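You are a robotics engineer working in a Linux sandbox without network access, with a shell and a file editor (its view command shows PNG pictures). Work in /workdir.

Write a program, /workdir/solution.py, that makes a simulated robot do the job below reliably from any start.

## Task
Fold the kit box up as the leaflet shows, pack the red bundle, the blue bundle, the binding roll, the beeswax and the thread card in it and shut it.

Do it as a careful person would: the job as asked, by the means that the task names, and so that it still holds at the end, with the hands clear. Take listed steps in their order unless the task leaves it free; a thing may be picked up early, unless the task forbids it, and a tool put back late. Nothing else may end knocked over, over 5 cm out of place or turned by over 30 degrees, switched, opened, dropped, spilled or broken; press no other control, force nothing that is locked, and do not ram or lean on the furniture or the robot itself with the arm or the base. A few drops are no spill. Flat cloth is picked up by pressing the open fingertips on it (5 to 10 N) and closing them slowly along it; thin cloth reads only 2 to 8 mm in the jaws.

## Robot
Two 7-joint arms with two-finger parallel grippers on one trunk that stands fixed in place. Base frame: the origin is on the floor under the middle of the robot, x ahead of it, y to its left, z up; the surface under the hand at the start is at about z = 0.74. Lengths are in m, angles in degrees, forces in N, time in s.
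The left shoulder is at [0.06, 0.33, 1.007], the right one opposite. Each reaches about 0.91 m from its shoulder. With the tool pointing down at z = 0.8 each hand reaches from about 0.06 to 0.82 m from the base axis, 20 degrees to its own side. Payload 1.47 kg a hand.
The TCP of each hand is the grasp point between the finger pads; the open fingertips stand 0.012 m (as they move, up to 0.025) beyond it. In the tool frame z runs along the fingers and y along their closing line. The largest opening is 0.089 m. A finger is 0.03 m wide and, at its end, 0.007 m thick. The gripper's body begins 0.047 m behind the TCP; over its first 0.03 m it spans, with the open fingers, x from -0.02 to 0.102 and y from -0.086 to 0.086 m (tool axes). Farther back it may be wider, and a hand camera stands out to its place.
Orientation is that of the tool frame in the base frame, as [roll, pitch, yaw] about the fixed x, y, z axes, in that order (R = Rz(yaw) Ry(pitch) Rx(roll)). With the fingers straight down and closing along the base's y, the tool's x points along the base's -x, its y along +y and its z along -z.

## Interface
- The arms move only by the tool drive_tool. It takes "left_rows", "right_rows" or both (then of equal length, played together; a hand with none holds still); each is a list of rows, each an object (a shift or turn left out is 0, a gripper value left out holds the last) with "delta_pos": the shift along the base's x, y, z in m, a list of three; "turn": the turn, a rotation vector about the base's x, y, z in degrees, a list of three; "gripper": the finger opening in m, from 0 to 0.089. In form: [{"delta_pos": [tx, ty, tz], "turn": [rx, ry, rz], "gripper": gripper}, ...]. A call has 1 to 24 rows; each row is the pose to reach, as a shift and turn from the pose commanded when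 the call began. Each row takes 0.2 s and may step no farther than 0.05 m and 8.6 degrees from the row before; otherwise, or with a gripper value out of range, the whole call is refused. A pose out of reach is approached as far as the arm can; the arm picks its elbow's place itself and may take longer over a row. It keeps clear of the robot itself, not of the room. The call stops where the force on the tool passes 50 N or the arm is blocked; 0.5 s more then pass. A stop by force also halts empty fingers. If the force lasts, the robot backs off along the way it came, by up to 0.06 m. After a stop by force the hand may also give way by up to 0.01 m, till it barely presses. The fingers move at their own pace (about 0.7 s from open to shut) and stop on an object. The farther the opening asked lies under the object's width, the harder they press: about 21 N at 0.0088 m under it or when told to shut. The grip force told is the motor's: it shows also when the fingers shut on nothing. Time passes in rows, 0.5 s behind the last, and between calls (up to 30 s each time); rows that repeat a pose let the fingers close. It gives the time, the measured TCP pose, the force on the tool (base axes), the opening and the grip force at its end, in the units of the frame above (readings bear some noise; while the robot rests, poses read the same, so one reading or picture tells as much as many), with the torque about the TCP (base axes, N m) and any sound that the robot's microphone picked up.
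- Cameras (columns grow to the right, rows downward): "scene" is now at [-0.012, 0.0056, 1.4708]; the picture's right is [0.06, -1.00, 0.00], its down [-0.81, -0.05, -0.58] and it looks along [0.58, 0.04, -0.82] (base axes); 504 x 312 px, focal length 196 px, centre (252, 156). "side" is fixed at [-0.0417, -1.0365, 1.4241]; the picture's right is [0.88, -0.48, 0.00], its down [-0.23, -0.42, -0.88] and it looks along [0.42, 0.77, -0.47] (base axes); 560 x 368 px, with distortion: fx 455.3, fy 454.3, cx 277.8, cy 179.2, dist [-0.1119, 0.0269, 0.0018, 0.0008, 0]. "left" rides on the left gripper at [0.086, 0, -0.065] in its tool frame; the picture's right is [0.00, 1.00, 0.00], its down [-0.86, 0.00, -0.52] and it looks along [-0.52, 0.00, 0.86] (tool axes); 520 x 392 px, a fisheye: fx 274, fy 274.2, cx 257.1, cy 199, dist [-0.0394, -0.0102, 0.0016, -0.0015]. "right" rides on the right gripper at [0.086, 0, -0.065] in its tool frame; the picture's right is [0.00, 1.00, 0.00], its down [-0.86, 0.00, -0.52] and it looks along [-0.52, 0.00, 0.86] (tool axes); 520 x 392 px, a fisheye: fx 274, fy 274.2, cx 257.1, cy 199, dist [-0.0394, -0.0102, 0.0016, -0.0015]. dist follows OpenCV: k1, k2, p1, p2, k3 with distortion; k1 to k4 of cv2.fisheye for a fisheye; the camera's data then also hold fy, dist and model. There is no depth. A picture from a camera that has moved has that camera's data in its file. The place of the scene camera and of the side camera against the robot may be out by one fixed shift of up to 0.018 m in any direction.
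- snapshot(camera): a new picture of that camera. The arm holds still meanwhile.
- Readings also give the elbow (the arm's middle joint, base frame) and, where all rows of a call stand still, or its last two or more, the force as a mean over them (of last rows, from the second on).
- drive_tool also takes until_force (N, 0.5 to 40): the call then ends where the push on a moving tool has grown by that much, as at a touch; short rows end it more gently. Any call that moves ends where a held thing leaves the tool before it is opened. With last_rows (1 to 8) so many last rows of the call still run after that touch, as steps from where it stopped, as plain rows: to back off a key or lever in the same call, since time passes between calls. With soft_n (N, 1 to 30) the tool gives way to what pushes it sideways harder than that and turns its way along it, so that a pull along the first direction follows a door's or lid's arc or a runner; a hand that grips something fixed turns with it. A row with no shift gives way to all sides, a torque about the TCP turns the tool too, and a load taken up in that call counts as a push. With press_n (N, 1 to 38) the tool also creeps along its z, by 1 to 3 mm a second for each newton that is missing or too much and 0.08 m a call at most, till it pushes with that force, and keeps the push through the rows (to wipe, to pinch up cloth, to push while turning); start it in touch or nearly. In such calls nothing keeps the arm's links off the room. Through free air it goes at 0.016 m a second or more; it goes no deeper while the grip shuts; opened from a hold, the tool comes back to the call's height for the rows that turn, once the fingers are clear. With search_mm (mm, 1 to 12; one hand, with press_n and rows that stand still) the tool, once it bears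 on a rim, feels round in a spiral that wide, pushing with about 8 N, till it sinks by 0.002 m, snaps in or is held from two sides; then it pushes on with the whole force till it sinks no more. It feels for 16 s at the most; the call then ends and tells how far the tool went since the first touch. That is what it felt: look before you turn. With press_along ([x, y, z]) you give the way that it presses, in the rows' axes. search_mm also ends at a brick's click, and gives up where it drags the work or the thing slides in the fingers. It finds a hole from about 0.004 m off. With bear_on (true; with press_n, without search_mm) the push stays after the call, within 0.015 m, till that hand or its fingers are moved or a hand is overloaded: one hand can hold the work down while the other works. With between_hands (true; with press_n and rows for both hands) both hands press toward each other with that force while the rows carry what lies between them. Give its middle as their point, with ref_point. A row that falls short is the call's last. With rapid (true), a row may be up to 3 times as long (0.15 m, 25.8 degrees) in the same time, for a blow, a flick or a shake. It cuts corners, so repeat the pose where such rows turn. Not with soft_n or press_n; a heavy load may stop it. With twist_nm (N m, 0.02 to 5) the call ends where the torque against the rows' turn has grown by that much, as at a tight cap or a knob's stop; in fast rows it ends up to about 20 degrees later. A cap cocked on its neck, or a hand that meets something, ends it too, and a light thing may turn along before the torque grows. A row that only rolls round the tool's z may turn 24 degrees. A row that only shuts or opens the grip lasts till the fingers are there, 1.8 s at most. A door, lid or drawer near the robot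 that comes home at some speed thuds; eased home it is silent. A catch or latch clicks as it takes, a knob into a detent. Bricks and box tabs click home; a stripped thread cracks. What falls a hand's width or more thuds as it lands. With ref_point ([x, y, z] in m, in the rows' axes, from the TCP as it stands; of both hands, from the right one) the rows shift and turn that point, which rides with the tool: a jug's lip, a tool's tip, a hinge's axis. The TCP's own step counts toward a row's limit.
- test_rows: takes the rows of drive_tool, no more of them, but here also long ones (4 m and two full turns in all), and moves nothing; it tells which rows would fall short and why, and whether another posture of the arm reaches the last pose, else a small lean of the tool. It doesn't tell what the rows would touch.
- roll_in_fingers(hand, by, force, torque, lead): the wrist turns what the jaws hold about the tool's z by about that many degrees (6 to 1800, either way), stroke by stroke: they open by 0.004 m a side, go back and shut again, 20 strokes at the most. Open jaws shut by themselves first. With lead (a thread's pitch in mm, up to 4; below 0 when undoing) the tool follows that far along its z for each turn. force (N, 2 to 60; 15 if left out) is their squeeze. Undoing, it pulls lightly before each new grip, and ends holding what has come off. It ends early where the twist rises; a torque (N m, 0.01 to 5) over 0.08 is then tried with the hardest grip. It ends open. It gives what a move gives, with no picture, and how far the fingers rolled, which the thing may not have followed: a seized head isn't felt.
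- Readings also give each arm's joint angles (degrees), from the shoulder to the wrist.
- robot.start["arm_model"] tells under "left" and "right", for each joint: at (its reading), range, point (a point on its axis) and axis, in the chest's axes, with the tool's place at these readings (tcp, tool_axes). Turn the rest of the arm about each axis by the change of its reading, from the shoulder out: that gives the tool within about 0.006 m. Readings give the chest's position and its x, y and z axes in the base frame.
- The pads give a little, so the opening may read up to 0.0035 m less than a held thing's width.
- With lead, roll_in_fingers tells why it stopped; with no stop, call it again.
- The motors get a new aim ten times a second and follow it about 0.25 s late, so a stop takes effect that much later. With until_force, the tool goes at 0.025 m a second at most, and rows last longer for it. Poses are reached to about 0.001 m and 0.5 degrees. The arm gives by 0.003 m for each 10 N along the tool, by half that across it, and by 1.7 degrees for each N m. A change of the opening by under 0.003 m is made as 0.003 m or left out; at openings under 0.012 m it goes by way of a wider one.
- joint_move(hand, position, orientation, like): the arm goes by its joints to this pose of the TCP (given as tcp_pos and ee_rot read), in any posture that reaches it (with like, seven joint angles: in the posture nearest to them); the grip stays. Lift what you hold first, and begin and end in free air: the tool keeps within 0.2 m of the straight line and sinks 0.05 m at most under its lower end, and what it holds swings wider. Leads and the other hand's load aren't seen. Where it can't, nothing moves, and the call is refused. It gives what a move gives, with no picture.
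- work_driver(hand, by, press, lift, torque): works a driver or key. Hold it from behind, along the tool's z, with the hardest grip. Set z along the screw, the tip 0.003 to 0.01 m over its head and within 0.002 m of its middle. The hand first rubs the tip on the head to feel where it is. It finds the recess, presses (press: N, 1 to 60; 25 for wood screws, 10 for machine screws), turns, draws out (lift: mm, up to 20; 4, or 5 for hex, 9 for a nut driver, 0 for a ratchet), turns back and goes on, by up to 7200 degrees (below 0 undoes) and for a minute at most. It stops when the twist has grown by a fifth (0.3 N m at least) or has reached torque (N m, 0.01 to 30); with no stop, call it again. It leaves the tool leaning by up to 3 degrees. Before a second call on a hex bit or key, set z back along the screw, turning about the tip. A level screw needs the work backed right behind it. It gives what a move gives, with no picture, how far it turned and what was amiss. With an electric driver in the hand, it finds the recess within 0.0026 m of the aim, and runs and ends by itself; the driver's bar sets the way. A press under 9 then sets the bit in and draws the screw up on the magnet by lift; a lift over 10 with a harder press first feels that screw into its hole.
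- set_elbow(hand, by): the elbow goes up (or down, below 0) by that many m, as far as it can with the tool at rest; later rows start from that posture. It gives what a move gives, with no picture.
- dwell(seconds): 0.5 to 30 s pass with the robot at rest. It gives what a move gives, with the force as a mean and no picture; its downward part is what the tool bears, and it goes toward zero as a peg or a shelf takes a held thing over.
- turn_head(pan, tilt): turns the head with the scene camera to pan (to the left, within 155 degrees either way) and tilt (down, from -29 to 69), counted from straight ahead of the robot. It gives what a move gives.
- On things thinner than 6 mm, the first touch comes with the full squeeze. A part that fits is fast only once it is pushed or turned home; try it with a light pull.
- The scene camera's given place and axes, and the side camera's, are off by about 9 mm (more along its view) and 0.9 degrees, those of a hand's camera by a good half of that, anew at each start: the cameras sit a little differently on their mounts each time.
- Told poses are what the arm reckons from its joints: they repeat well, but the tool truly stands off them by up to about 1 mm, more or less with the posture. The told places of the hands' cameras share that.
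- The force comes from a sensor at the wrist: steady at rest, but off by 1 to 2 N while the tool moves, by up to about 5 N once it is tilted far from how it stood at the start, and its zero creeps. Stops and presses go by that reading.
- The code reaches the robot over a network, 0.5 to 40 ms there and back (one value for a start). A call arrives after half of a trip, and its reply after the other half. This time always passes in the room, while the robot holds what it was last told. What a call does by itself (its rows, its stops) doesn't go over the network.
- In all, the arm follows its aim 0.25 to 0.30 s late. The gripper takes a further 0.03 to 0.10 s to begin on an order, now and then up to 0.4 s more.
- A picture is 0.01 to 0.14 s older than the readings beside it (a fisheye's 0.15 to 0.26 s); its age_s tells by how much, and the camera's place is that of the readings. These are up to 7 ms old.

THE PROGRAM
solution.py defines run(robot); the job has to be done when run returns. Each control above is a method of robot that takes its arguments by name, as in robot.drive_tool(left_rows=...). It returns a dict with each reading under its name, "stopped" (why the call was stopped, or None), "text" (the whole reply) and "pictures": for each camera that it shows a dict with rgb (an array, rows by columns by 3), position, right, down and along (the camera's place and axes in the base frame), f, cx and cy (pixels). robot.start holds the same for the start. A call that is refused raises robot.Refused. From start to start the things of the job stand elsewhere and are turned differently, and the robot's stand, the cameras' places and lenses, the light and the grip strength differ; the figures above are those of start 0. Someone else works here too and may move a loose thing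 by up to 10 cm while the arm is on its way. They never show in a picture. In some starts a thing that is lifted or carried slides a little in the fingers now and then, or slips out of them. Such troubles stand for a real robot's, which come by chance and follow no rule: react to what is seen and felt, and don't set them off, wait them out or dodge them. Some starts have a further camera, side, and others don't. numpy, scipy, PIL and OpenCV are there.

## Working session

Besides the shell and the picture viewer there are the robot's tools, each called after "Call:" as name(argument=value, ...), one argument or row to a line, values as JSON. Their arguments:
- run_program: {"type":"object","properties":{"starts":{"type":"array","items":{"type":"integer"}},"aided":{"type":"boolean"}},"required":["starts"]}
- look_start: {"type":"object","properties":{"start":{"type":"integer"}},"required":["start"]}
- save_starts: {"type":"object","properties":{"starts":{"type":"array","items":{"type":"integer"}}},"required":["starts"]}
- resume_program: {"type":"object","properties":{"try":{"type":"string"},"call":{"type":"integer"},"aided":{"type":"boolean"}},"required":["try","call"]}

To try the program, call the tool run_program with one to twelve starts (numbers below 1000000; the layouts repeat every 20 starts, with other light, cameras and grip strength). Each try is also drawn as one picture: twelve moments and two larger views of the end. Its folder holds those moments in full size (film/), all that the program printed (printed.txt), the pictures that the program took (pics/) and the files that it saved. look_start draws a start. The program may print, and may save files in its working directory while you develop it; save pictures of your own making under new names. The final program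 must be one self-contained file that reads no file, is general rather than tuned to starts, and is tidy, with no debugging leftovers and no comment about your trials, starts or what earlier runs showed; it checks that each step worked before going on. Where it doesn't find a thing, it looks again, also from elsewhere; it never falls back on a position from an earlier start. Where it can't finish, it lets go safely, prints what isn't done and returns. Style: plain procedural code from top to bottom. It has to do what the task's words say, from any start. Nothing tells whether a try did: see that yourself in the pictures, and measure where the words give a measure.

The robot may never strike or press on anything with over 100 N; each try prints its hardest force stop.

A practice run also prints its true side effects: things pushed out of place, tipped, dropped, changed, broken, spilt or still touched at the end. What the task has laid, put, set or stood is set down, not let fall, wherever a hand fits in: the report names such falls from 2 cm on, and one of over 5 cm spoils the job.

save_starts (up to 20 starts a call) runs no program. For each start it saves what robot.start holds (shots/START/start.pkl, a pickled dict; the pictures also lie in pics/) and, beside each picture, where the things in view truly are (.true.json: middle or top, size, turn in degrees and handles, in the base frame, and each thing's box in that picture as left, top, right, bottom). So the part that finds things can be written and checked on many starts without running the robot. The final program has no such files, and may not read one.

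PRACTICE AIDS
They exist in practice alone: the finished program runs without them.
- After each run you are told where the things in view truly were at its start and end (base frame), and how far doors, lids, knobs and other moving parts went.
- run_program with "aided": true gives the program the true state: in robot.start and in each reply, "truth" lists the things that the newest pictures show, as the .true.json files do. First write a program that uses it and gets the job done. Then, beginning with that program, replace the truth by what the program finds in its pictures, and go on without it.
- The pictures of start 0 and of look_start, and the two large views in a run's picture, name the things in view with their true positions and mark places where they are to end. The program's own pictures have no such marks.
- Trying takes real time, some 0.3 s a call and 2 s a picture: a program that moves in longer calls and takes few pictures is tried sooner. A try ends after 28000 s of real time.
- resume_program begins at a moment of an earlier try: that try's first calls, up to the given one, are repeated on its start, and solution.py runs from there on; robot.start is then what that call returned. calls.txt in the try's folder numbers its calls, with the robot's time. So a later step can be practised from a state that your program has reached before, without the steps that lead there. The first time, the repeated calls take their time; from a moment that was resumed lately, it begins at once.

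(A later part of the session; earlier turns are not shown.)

View /workdir/pics/all_scene.png

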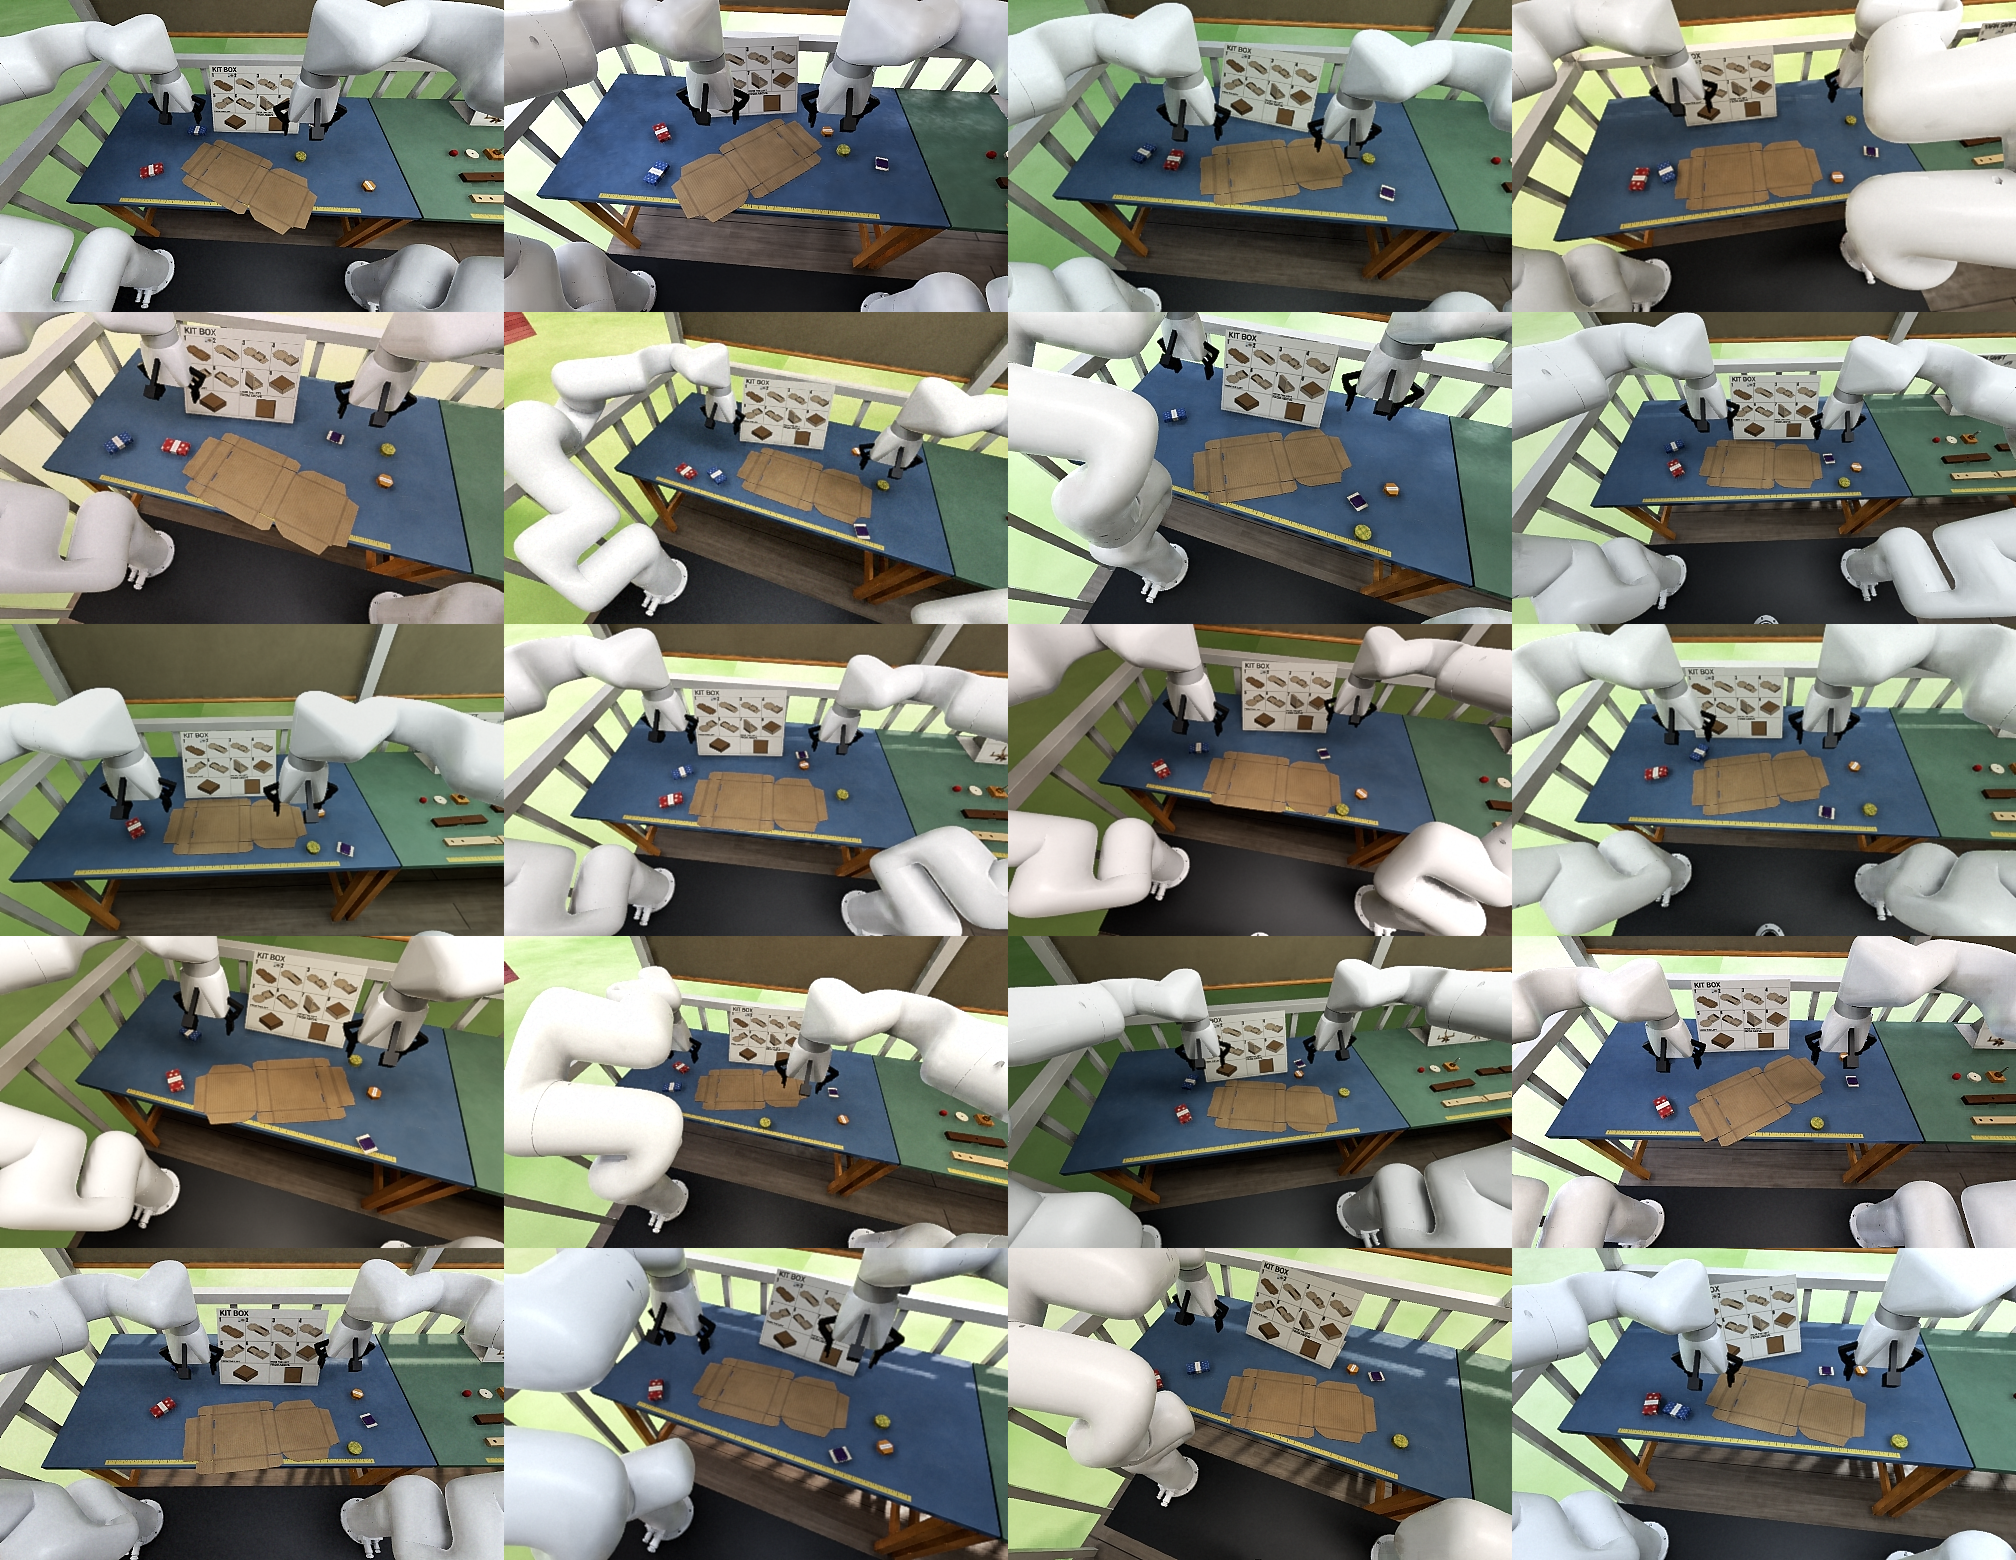

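```bash
cd /workdir && python3 - <<'E'
from PIL import Image
import pickle
for s in range(20):
    d=pickle.load(open(f'shots/{s}/start.pkl','rb'))
    print(s,d['left_tcp_pos'],d['left_ee_rot'],d['right_tcp_pos'],d['right_ee_rot'],d['left_joint angles'],d['right_joint angles'],d['chest position'],d['head pan, tilt'],list(d['pictures']), {c:(p['rgb'].shape,p['f']) for c,p in d['pictures'].items()})
E
```

```text
0 [0.4674, 0.2591, 1.0239] [-180.0, 0.1, 180.0] [0.3766, -0.109, 1.0817] [-180.0, 0.0, 179.9] [85.1, -31.9, -61.0, 119.3, -28.2, 78.9, -145.9] [48.2, -18.3, -11.1, 116.3, -3.5, 81.7, -141.7] [-0.0, 0.0, 1.007] [3.6, 54.7] ['scene', 'right', 'left', 'side'] {'scene': ((312, 504, 3), 195.8), 'right': ((392, 520, 3), 274.0), 'left': ((392, 520, 3), 274.0), 'side': ((368, 560, 3), 455.3)}
1 [0.4431, 0.1342, 1.0486] [-180.0, 0.1, -180.0] [0.4359, -0.1554, 1.0611] [180.0, 0.1, 180.0] [51.8, -10.4, -22.5, 113.8, -4.1, 75.8, -149.4] [85.9, -22.1, -50.9, 114.2, -17.3, 80.5, -139.9] [-0.0001, 0.0, 1.0069] [4.6, 52.4] ['scene', 'right', 'left', 'side'] {'scene': ((312, 504, 3), 245.2), 'right': ((392, 520, 3), 274.0), 'left': ((392, 520, 3), 274.0), 'side': ((368, 560, 3), 455.3)}
2 [0.4188, 0.1968, 1.0615] [180.0, 0.0, -179.9] [0.4362, -0.1541, 1.0241] [180.0, 0.0, -179.9] [38.3, -19.5, -15.0, 120.3, -5.1, 78.6, -154.9] [83.2, -20.4, -50.6, 119.8, -16.3, 74.1, -141.0] [-0.0001, -0.0001, 1.0071] [4.7, 49.1] ['scene', 'right', 'left', 'side'] {'scene': ((312, 504, 3), 249.0), 'right': ((392, 520, 3), 274.0), 'left': ((392, 520, 3), 274.0), 'side': ((368, 560, 3), 402.7)}
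3 [0.4429, 0.1341, 1.058] [180.0, 0.0, 180.0] [0.4303, -0.3161, 1.0615] [-180.0, 0.1, -179.9] [56.8, -10.8, -26.9, 112.2, -5.0, 77.5, -148.6] [-63.8, -37.3, 48.5, 120.9, 27.1, 86.2, 156.2] [-0.0002, 0.0, 1.0069] [-7.8, 56.7] ['scene', 'right', 'left', 'side'] {'scene': ((312, 504, 3), 211.1), 'right': ((392, 520, 3), 274.0), 'left': ((392, 520, 3), 274.0), 'side': ((368, 560, 3), 416.1)}
4 [0.4188, 0.331, 1.011] [180.0, 0.0, 180.0] [0.4425, -0.1333, 1.0293] [-180.0, 0.0, -179.9] [68.9, -44.1, -52.3, 129.9, -33.8, 82.3, -148.8] [54.7, -10.4, -25.3, 116.7, -4.6, 72.8, -149.0] [-0.0, 0.0, 1.007] [14.1, 59.5] ['scene', 'right', 'left', 'side'] {'scene': ((312, 504, 3), 247.0), 'right': ((392, 520, 3), 274.0), 'left': ((392, 520, 3), 274.0), 'side': ((368, 560, 3), 455.3)}
5 [0.556, 0.3339, 0.9725] [-179.9, 0.1, -179.9] [0.5246, -0.2101, 0.984] [-180.0, 0.1, -180.0] [106.8, -47.6, -83.8, 106.9, -47.8, 83.0, -146.5] [-66.5, 26.7, 92.7, 111.3, -28.2, 72.3, -144.2] [-0.0001, -0.0001, 1.0071] [18.6, 48.4] ['scene', 'right', 'left', 'side'] {'scene': ((312, 504, 3), 212.6), 'right': ((392, 520, 3), 274.0), 'left': ((392, 520, 3), 274.0), 'side': ((368, 560, 3), 387.8)}
6 [0.5141, 0.3958, 1.06] [-180.0, 0.0, -180.0] [0.4998, -0.0816, 1.0704] [-180.0, 0.0, -180.0] [-90.3, -17.5, 72.1, 105.7, 17.0, 80.3, 158.0] [6.4, 5.6, 24.5, 93.8, -2.4, 81.0, -148.8] [-0.0001, 0.0, 1.007] [18.0, 57.0] ['scene', 'right', 'left', 'side'] {'scene': ((312, 504, 3), 246.3), 'right': ((392, 520, 3), 274.0), 'left': ((392, 520, 3), 274.0), 'side': ((368, 560, 3), 393.0)}
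7 [0.4401, 0.1429, 1.0662] [-180.0, 0.0, -179.9] [0.4317, -0.2378, 1.0206] [-180.0, 0.0, -179.9] [46.7, -11.4, -18.4, 112.1, -3.7, 78.7, -150.6] [93.0, -46.3, -58.0, 123.9, -37.9, 86.1, -132.0] [0.0, -0.0001, 1.0069] [-2.5, 55.3] ['scene', 'right', 'left', 'side'] {'scene': ((312, 504, 3), 191.9), 'right': ((392, 520, 3), 274.0), 'left': ((392, 520, 3), 274.0), 'side': ((368, 560, 3), 455.3)}
8 [0.3905, 0.2475, 1.0803] [-180.0, 0.0, 180.0] [0.3707, -0.1238, 1.0759] [-180.0, -0.1, -179.8] [35.0, -28.0, -15.9, 123.6, -7.5, 83.6, -158.4] [61.4, -22.6, -22.5, 119.4, -8.5, 81.8, -138.5] [0.0001, -0.0002, 1.0069] [-2.2, 41.7] ['scene', 'right', 'left', 'side'] {'scene': ((312, 504, 3), 224.0), 'right': ((392, 520, 3), 274.0), 'left': ((392, 520, 3), 274.0), 'side': ((368, 560, 3), 455.3)}
9 [0.4575, 0.2986, 1.0402] [-180.0, 0.0, -179.9] [0.5151, -0.203, 0.9939] [-180.0, 0.1, 180.0] [71.1, -30.0, -53.5, 119.8, -24.1, 80.1, -153.9] [-69.3, 24.9, 96.1, 111.8, -26.0, 72.8, -144.3] [-0.0, -0.0, 1.007] [6.0, 54.2] ['scene', 'right', 'left', 'side'] {'scene': ((312, 504, 3), 197.3), 'right': ((392, 520, 3), 274.0), 'left': ((392, 520, 3), 274.0), 'side': ((368, 560, 3), 406.7)}
10 [0.386, 0.2561, 1.0713] [-179.9, 0.0, -179.9] [0.6085, -0.1755, 0.9768] [179.9, 0.0, -179.9] [64.8, -38.1, -36.8, 125.2, -21.7, 87.0, -144.5] [-22.5, 25.9, 47.9, 90.2, -19.8, 72.8, -151.6] [0.0, 0.0001, 1.0071] [10.3, 57.1] ['scene', 'right', 'left', 'side'] {'scene': ((312, 504, 3), 204.2), 'right': ((392, 520, 3), 274.0), 'left': ((392, 520, 3), 274.0), 'side': ((368, 560, 3), 455.3)}
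11 [0.3928, 0.2445, 1.0492] [180.0, 0.0, -179.9] [0.3748, -0.1134, 1.0687] [-180.0, 0.0, 180.0] [35.6, -27.8, -16.8, 128.5, -7.9, 78.4, -157.8] [47.7, -19.2, -11.0, 119.2, -3.7, 79.8, -142.1] [-0.0001, -0.0001, 1.0071] [3.0, 57.4] ['scene', 'right', 'left', 'side'] {'scene': ((312, 504, 3), 207.6), 'right': ((392, 520, 3), 274.0), 'left': ((392, 520, 3), 274.0), 'side': ((368, 560, 3), 455.3)}
12 [0.4294, 0.2617, 1.0584] [-179.9, 0.1, 180.0] [0.4434, -0.1326, 1.0514] [180.0, 0.0, -180.0] [67.6, -31.0, -44.3, 121.2, -21.2, 82.5, -149.5] [55.7, -10.5, -25.9, 113.1, -4.7, 76.4, -148.7] [0.0001, -0.0, 1.007] [15.6, 55.7] ['scene', 'right', 'left', 'side'] {'scene': ((312, 504, 3), 244.9), 'right': ((392, 520, 3), 274.0), 'left': ((392, 520, 3), 274.0), 'side': ((368, 560, 3), 455.3)}
13 [0.4667, 0.3939, 1.0376] [-180.0, 0.1, 179.9] [0.3898, -0.0354, 1.0752] [-180.0, -0.1, 180.0] [-78.9, -28.4, 57.2, 118.0, 24.0, 79.2, 150.1] [37.3, -7.1, 4.1, 107.0, 0.5, 80.2, -138.7] [-0.0001, 0.0, 1.0069] [12.3, 50.3] ['scene', 'right', 'left', 'side'] {'scene': ((312, 504, 3), 189.7), 'right': ((392, 520, 3), 274.0), 'left': ((392, 520, 3), 274.0), 'side': ((368, 560, 3), 452.1)}
14 [0.5187, 0.0926, 1.0197] [180.0, 0.0, -179.9] [0.484, -0.3032, 1.0319] [-180.0, 0.0, 180.0] [5.1, 8.2, 24.0, 99.2, -3.4, 73.4, -150.1] [68.9, -20.9, -56.5, 116.8, -17.9, 75.9, -161.2] [-0.0001, -0.0002, 1.0071] [-7.5, 49.7] ['scene', 'right', 'left', 'side'] {'scene': ((312, 504, 3), 197.4), 'right': ((392, 520, 3), 274.0), 'left': ((392, 520, 3), 274.0), 'side': ((368, 560, 3), 455.3)}
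15 [0.4537, 0.2333, 0.9952] [-179.9, 0.0, -179.9] [0.4182, -0.1983, 1.0577] [-179.9, 0.1, 180.0] [79.4, -26.7, -56.6, 125.2, -23.2, 71.6, -146.5] [80.9, -31.2, -47.1, 120.1, -22.6, 82.9, -138.8] [0.0001, 0.0, 1.0072] [0.2, 53.3] ['scene', 'right', 'left', 'side'] {'scene': ((312, 504, 3), 221.3), 'right': ((392, 520, 3), 274.0), 'left': ((392, 520, 3), 274.0), 'side': ((368, 560, 3), 430.4)}
16 [0.4332, 0.1629, 1.0062] [180.0, 0.0, -179.9] [0.4685, -0.2635, 0.9943] [179.9, 0.0, 180.0] [39.3, -13.3, -13.9, 124.0, -3.4, 69.0, -152.9] [74.8, -23.7, -57.5, 124.0, -21.0, 70.5, -153.1] [0.0, -0.0001, 1.007] [0.2, 56.3] ['scene', 'right', 'left', 'side'] {'scene': ((312, 504, 3), 220.3), 'right': ((392, 520, 3), 274.0), 'left': ((392, 520, 3), 274.0), 'side': ((368, 560, 3), 455.3)}
17 [0.3814, 0.3839, 1.0699] [180.0, 0.0, 180.0] [0.4633, 0.0069, 1.0824] [179.9, 0.1, 180.0] [-43.7, -33.8, 25.0, 127.3, 13.7, 84.1, 156.1] [31.4, 9.7, 9.6, 86.4, -1.6, 84.0, -139.0] [0.0, -0.0, 1.0071] [21.6, 52.2] ['scene', 'right', 'left', 'side'] {'scene': ((312, 504, 3), 252.4), 'right': ((392, 520, 3), 274.0), 'left': ((392, 520, 3), 274.0), 'side': ((368, 560, 3), 430.2)}
18 [0.4573, 0.3764, 1.0184] [180.0, -0.1, -179.9] [0.4976, -0.604, 1.0046] [180.0, 0.0, -179.9] [-60.0, -22.5, 45.9, 123.3, 16.7, 73.6, 158.9] [-7.3, 8.6, -26.6, 101.3, 4.0, 71.1, 144.9] [-0.0002, 0.0001, 1.007] [19.2, 58.3] ['scene', 'right', 'left', 'side'] {'scene': ((312, 504, 3), 229.4), 'right': ((392, 520, 3), 274.0), 'left': ((392, 520, 3), 274.0), 'side': ((368, 560, 3), 371.2)}
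19 [0.4224, 0.1885, 1.0071] [-179.8, 0.1, -179.9] [0.4224, -0.1895, 1.0598] [180.0, 0.1, -180.0] [38.4, -17.6, -15.3, 127.7, -4.8, 69.3, -154.4] [82.0, -29.4, -47.8, 118.7, -21.6, 82.5, -138.9] [0.0, -0.0, 1.0071] [4.8, 52.0] ['scene', 'right', 'left', 'side'] {'scene': ((312, 504, 3), 257.0), 'right': ((392, 520, 3), 274.0), 'left': ((392, 520, 3), 274.0), 'side': ((368, 560, 3), 455.3)}
```

```bash
mkdir -p /workdir/dev && cd /workdir && cat > dev/base.py <<'E'
import numpy as np, cv2, pickle
from scipy.spatial.transform import Rotation as Rot

def rot_of(rpy): return Rot.from_euler('xyz', rpy, degrees=True).as_matrix()
def rotv(v): return Rot.from_rotvec(np.asarray(v,float), degrees=True).as_matrix()
DOWN=rot_of([180,0,180])
class S: pass
def init(robot):
    S.robot=robot; S.last=robot.start
    S.cmd={h:[np.array(robot.start[h+'_tcp_pos'],float),rot_of(robot.start[h+'_ee_rot'])] for h in ('left','right')}
def move(hand,p,R=None,grip=None,step=0.04,**kw):
    p0,R0=S.cmd[hand]; p=np.asarray(p,float)
    if R is None: R=R0
    rv=Rot.from_matrix(R@R0.T).as_rotvec(degrees=True)
    n=max(1,int(np.ceil(max(np.linalg.norm(p-p0)/step,np.linalg.norm(rv)/8))))
    k=0
    while k<n:
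        m=min(24,n-k)
        rows=[{'delta_pos':list((p-p0)*(i+1)/n),'turn':list(rv*(i+1)/n)} for i in range(m)]
        if grip is not None:
            for r in rows: r['gripper']=grip
        S.last=S.robot.drive_tool(**{hand+'_rows':rows},**kw); k+=m
    S.cmd[hand]=[p,R]
    return S.last
E
cat dev/base.py > solution.py; cat >> solution.py <<'E'
import time
def run(robot):
    init(robot)
    t=time.time()
    r=move('left',[0.45,0.35,1.05]); print(r['text'], r['pictures'].keys(), time.time()-t)
    for p,a in [([0.55,0.0,1.02],-35),([0.62,0.08,1.0],-35),([0.62,-0.05,1.0],-35),([0.62,0.16,1.0],-35),([0.66,0.12,0.98],-25),([0.66,0.0,0.98],-25)]:
        r=move('right',p,rotv([0,a,0])@DOWN); print(r['text'], time.time()-t)
        r=robot.snapshot(camera='right'); print(time.time()-t)
    for p in [[0.55,0.2,0.95],[0.5,0.05,0.95],[0.45,-0.1,0.95]]:
        r=move('right',p,rotv([0,31,0])@DOWN); print(r['text'], time.time()-t)
        r=robot.snapshot(camera='right')
E
```

```text
(no output)
```

Call:
run_program(
  starts=[0],
)

```text
start 0: the program ran to its end; ended at 18 s after 19 calls; force stops 0; side effects: none; picture: runs/002_start0/film.png
truly, at the start (base frame, m): kit box middle [0.439, 0.138, 0.741], turned 154.0 degrees; red bundle middle [0.43, 0.472, 0.749], turned 112.0 degrees; kit box inside top [0.439, 0.137, 0.743], turned 154.0 degrees; blue bundle middle [0.671, 0.326, 0.749], turned -91.0 degrees; binding roll middle [0.53, -0.173, 0.75], turned -59.0 degrees; beeswax middle [0.395, -0.43, 0.749], turned 23.0 degrees; thread card middle [0.744, -0.265, 0.748], turned -120.0 degrees; kit box front wall middle [0.492, 0.247, 0.741], turned to -0.0 degrees (shut 90.0, open 0.0); kit box wall top middle [0.504, 0.271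, 0.741], turned to -0.0 degrees (shut 90.0, open 0.0); kit box inner wall middle [0.516, 0.296, 0.741], turned to 0.0 degrees (shut 90.0, open 0.0); kit box right front ear middle [0.389, 0.299, 0.741], turned to -0.0 degrees (shut 90.0, open 0.0); kit box left front ear middle [0.597, 0.198, 0.741], turned to -0.0 degrees (shut 90.0, open 0.0); kit box right side middle [0.335, 0.188, 0.741], turned to 0.0 degrees (shut 90.0, open 0.0); kit box left side middle [0.544, 0.088, 0.741], turned to 0.0 degrees (shut 90.0, open 0.0); kit box lid middle [0.337, -0.075, 0.741], turned to 0.0 degrees (shut 90.0, open 0.0); kit box left lid wing middle [0.43, -0.124, 0.741], turned to 0.0 degrees (shut 90.0, open 0.0)
truly, at the end (base frame, m): kit box middle [0.439, 0.138, 0.741], turned 154.0 degrees; red bundle middle [0.43, 0.472, 0.749], turned 112.0 degrees; kit box inside top [0.439, 0.137, 0.743], turned 154.0 degrees; blue bundle middle [0.671, 0.326, 0.749], turned -91.0 degrees; binding roll middle [0.53, -0.173, 0.75], turned -59.0 degrees; beeswax middle [0.395, -0.43, 0.749], turned 23.0 degrees; thread card middle [0.744, -0.265, 0.748], turned -120.0 degrees; kit box left lid wing middle [0.43, -0.124, 0.741], turned to 0.0 degrees (shut 90.0, open 0.0); kit box left back ear middle [0.491, -0.02, 0.741], turned to 0.0 degrees (shut 90.0, open 0.0); kit box lid middle [0.337, -0.075, 0.741], turned to 0.0 degrees (shut 90.0, open 0.0); kit box lid flap middle [0.288, -0.175, 0.741], turned to 0.0 degrees (shut 90.0, open 0.0); kit box right front ear middle [0.389, 0.299, 0.741], turned to -0.0 degrees (shut 90.0, open 0.0); kit box inner wall middle [0.516, 0.296, 0.741], turned to 0.0 degrees (shut 90.0, open 0.0); kit box wall top middle [0.504, 0.271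, 0.741], turned to -0.0 degrees (shut 90.0, open 0.0); kit box front wall middle [0.492, 0.247, 0.741], turned to -0.0 degrees (shut 90.0, open 0.0); kit box back wall middle [0.387, 0.029, 0.741], turned to -0.0 degrees (shut 90.0, open 0.0)
truly, parts that move: kit box front wall turns from 90 (shut) to 0 (open) degrees: -0 at the start, -0 to -0 on the way, -0 at the end; kit box wall top turns from 90 (shut) to 0 (open) degrees: -0 at the start, -0 to -0 on the way, -0 at the end; kit box inner wall turns from 90 (shut) to 0 (open) degrees: 0 at the start, 0 to 0 on the way, 0 at the end; kit box right front ear turns from 90 (shut) to 0 (open) degrees: -0 at the start, -0 to -0 on the way, -0 at the end; kit box left front ear turns from 90 (shut) to 0 (open) degrees: -0 at the start, -0 to -0 on the way, -0 at the end; kit box right side turns from 90 (shut) to 0 (open) degrees: 0 at the start, 0 to 0 on the way, 0 at the end; kit box left side turns from 90 (shut) to 0 (open) degrees: 0 at the start, 0 to 0 on the way, 0 at the end; kit box lid turns from 90 (shut) to 0 (open) degrees: 0 at the start, 0 to 0 on the way, 0 at the end
s: [0.4498, 0.3495, 1.0499]
left_ee_rot: [-180.0, 0.1, 180.0]
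left_force: [0.2, 0.2, 0.1]
left_torque: [-0.03, 0.02, 0.0]
left_gripper_width: 0.0888
left_grip_force: 0.0
left_joint angles: [73.8, -40.5, -56.2, 118.9, -32.8, 87.0, -152.9]
left_elbow: [0.0549, 0.504, 1.2491]
right_tcp_pos: [0.6098, 0.0886, 0.9661]
right_ee_rot: [179.9, 0.0, -180.0]
right_force: [0.3, 0.3, -0.1]
right_torque: [-0.04, 0.05, 0.01]
right_gripper_width: 0.0888
right_grip_force: 0.0
right_joint angles: [36.5, 63.5, 4.7, 19.0, -4.2, 97.5, -141.9]
right_elbow: [0.2871, -0.1569, 1.091]
right hand out of reach, approached as far as the arm can: row 4 (row 4: the arm is stretched; short by 0.029 m and 7.0 degrees)
right joints allow a turn about the tool's z of: [320.0, -30.0]
chest position: [-0.0, 0.0, 1.007]
chest axes: [[1.0, 0.0, 0.0], [0.0, 1.0, 0.0], [0.0, 0.0, 1.0]]
head pan, tilt: [3.6, 54.7] 14.686732053756714
time: 16.7
left_tcp_pos: [0.4499, 0.3497, 1.0499]
left_ee_rot: [179.9, 0.1, 180.0]
left_force: [0.0, 0.0, 0.2]
left_torque: [-0.01, -0.02, -0.01]
left_gripper_width: 0.0888
left_grip_force: 0.0
left_joint angles: [73.8, -40.5, -56.2, 118.8, -32.8, 87.0, -153.0]
left_elbow: [0.0549, 0.504, 1.2491]
right_tcp_pos: [0.5596, -0.0603, 0.9663]
right_ee_rot: [179.9, 0.0, 179.9]
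right_force: [0.1, 0.0, -0.2]
right_torque: [0.0, 0.02, 0.01]
right_gripper_width: 0.0888
right_grip_force: 0.0
right_joint angles: [-18.5, 31.6, 60.5, 91.4, -28.3, 73.8, -133.5]
right_elbow: [0.241, -0.3418, 1.2429]
right joints allow a turn about the tool's z of: [320.0, -50.0]
chest position: [-0.0, 0.0, 1.007]
chest axes: [[1.0, 0.0, 0.0], [0.0, 1.0, 0.0], [0.0, 0.0, 1.0]]
head pan, tilt: [3.6, 54.7] 17.766064882278442
time: 18.4
left_tcp_pos: [0.4499, 0.3497, 1.05]
left_ee_rot: [-180.0, 0.1, 180.0]
left_force: [0.0, -0.1, 0.3]
left_torque: [0.02, 0.01, 0.0]
left_gripper_width: 0.0888
left_grip_force: 0.0
left_joint angles: [73.8, -40.5, -56.2, 118.8, -32.8, 87.1, -153.0]
left_elbow: [0.0549, 0.504, 1.2491]
right_tcp_pos: [0.5101, -0.2099, 0.9659]
right_ee_rot: [179.9, 0.1, -179.9]
right_force: [0.1, 0.7, -0.4]
right_torque: [-0.09, 0.0, 0.01]
right_gripper_width: 0.0888
right_grip_force: 0.0
right_joint angles: [-64.5, -3.1, 78.3, 117.8, 3.5, 62.8, -167.8]
right_elbow: [0.1039, -0.3028, 1.3001]
right joints allow a turn about the tool's z of: [360.0, 0.0]
chest position: [-0.0, 0.0, 1.007]
chest axes: [[1.0, 0.0, 0.0], [0.0, 1.0, 0.0], [0.0, 0.0, 1.0]]
head pan, tilt: [3.6, 54.7] 19.637629747390747
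```

```bash
cd /workdir && ls runs/002_start0 runs/002_start0/*/; cat runs/002_start0/calls.txt | cut -c1-200; grep -E "right_tcp|right_ee|reach|dict_keys|head pan" runs/002_start0/printed.txt
```

```text
runs/002_start0:
calls.txt
film
film.png
pics
printed.txt
solution.py

runs/002_start0/film/:
00_0s.png
01_0s.png
02_6s.png
03_6s.png
04_6s.png
05_11s.png
06_11s.png
07_17s.png
08_17s.png
09_17s.png
10_18s.png
11_18s.png

runs/002_start0/pics/:
000_left.json
000_left.png
000_right.json
000_right.png
000_scene.json
000_scene.png
000_side.json
000_side.png
003_right.json
003_right.png
005_right.json
005_right.png
008_right.json
008_right.png
010_right.json
010_right.png
012_right.json
012_right.png
015_right.json
015_right.png
017_right.json
017_right.png
020_right.json
020_right.png
022_right.json
022_right.png
1 1.2 s drive_tool
2 3.0 s drive_tool
3 3.1 s snapshot
4 4.3 s drive_tool
5 4.3 s snapshot
6 5.9 s drive_tool
7 5.9 s snapshot
8 7.7 s drive_tool
9 7.7 s snapshot
10 8.9 s drive_tool
11 8.9 s snapshot
12 10.9 s drive_tool
13 11.0 s snapshot
14 13.4 s drive_tool
15 13.4 s snapshot
16 16.7 s drive_tool
17 16.8 s snapshot
18 18.4 s drive_tool
19 18.4 s snapshot
right_tcp_pos: [0.3766, -0.1089, 1.0817]
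right_ee_rot: [-180.0, 0.0, 179.9]
head pan, tilt: [3.6, 54.7] dict_keys([]) 1.0586674213409424
right_tcp_pos: [0.5503, -0.0001, 1.0209]
right_ee_rot: [179.9, 34.7, 179.8]
head pan, tilt: [3.6, 54.7] 2.5254294872283936
right_tcp_pos: [0.6199, 0.0803, 1.0]
right_ee_rot: [-179.8, 34.7, 179.9]
head pan, tilt: [3.6, 54.7] 4.528806686401367
right_tcp_pos: [0.62, -0.0503, 0.9999]
right_ee_rot: [180.0, 35.1, 180.0]
head pan, tilt: [3.6, 54.7] 6.341077089309692
right_tcp_pos: [0.6202, 0.1593, 0.9998]
right_ee_rot: [-179.9, 35.0, 179.9]
head pan, tilt: [3.6, 54.7] 8.430294513702393
right_tcp_pos: [0.6602, 0.1197, 0.9806]
right_ee_rot: [179.9, 25.2, 179.8]
head pan, tilt: [3.6, 54.7] 10.061463594436646
right_tcp_pos: [0.66, 0.0009, 0.9799]
right_ee_rot: [-180.0, 25.1, 180.0]
head pan, tilt: [3.6, 54.7] 12.167043685913086
right_tcp_pos: [0.6098, 0.0886, 0.9661]
right_ee_rot: [179.9, 0.0, -180.0]
right hand out of reach, approached as far as the arm can: row 4 (row 4: the arm is stretched; short by 0.029 m and 7.0 degrees)
head pan, tilt: [3.6, 54.7] 14.686732053756714
right_tcp_pos: [0.5596, -0.0603, 0.9663]
right_ee_rot: [179.9, 0.0, 179.9]
head pan, tilt: [3.6, 54.7] 17.766064882278442
right_tcp_pos: [0.5101, -0.2099, 0.9659]
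right_ee_rot: [179.9, 0.1, -179.9]
head pan, tilt: [3.6, 54.7] 19.637629747390747
```

View /workdir/runs/002_start0/film.png

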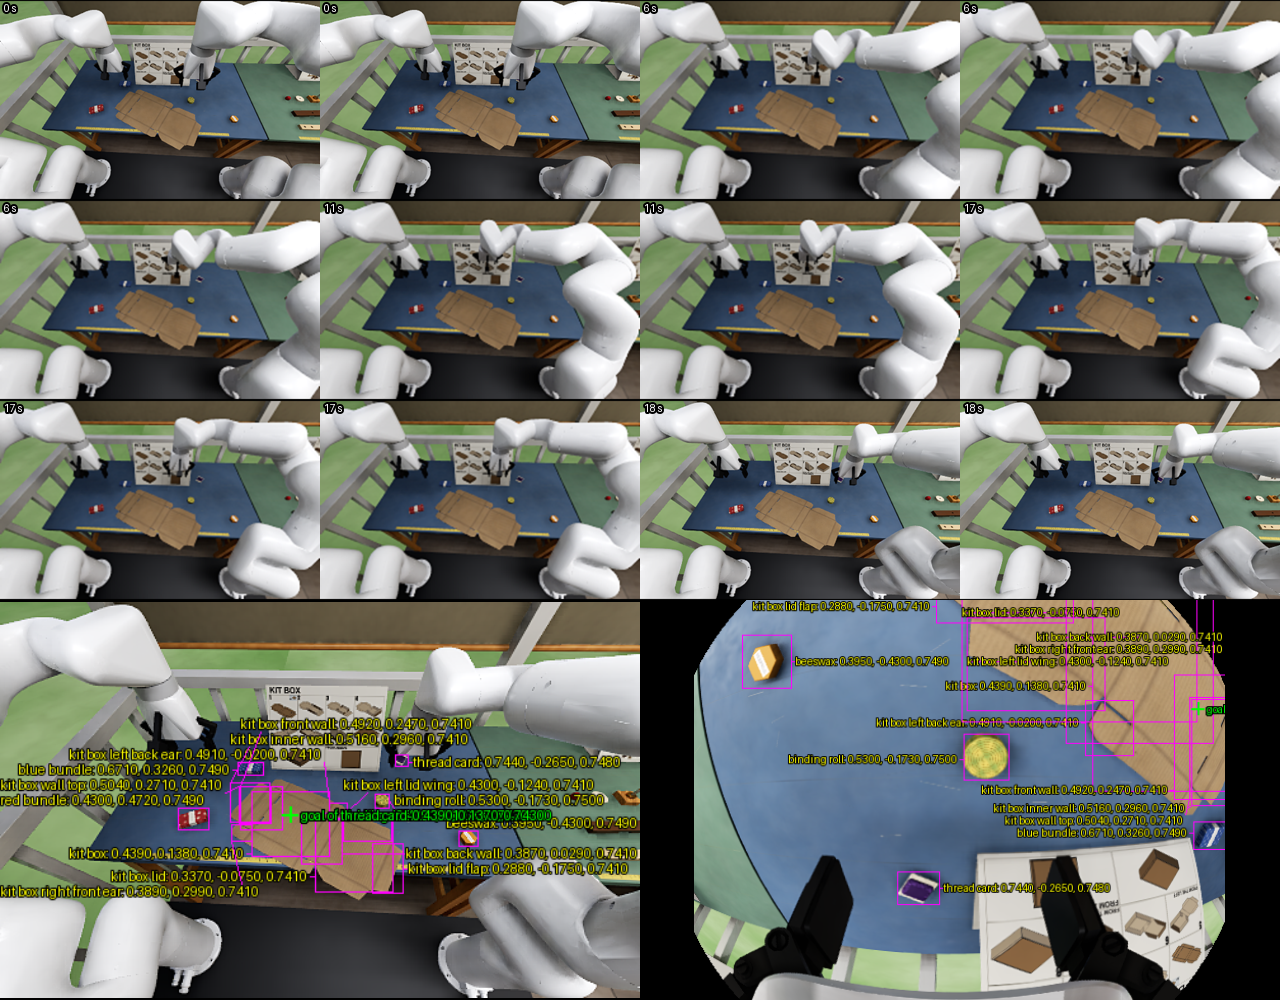

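```bash
cd /workdir && python3 - <<'E'
from PIL import Image
W=Image.new('RGB',(520*3,392*2))
for i,n in enumerate(['003','005','008','010','012','015']):
    W.paste(Image.open(f'runs/002_start0/pics/{n}_right.png').rotate(180),((i%3)*520,(i//3)*392))
W.save('pics/v.png')
E
```

```text
(no output)
```

View /workdir/pics/v.png

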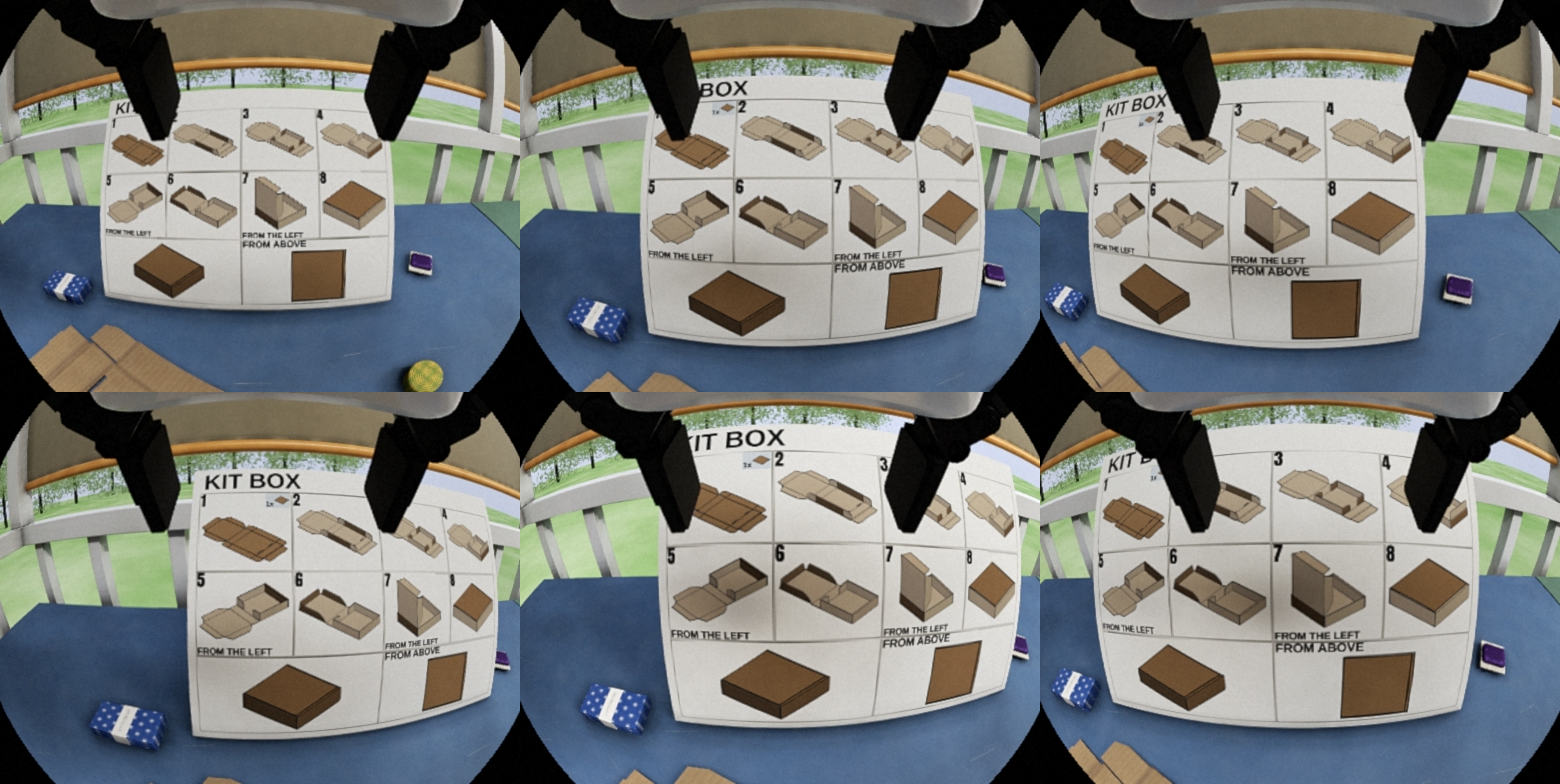

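```bash
cd /workdir && python3 - <<'E'
from PIL import Image
W=Image.new('RGB',(1500,1000))
a=Image.open('runs/002_start0/pics/012_right.png').rotate(180).crop((140,50,400,250)).resize((750,577),Image.LANCZOS)
b=Image.open('runs/002_start0/pics/015_right.png').rotate(180).crop((120,50,440,250)).resize((750*320//320,469),Image.LANCZOS)
c=Image.open('runs/002_start0/pics/008_right.png').rotate(180).crop((180,90,400,270)).resize((600,490),Image.LANCZOS)
W.paste(a,(0,0));W.paste(b,(750,0));W.paste(c,(750,480))
W.save('pics/v.png')
E
```

```text
(no output)
```

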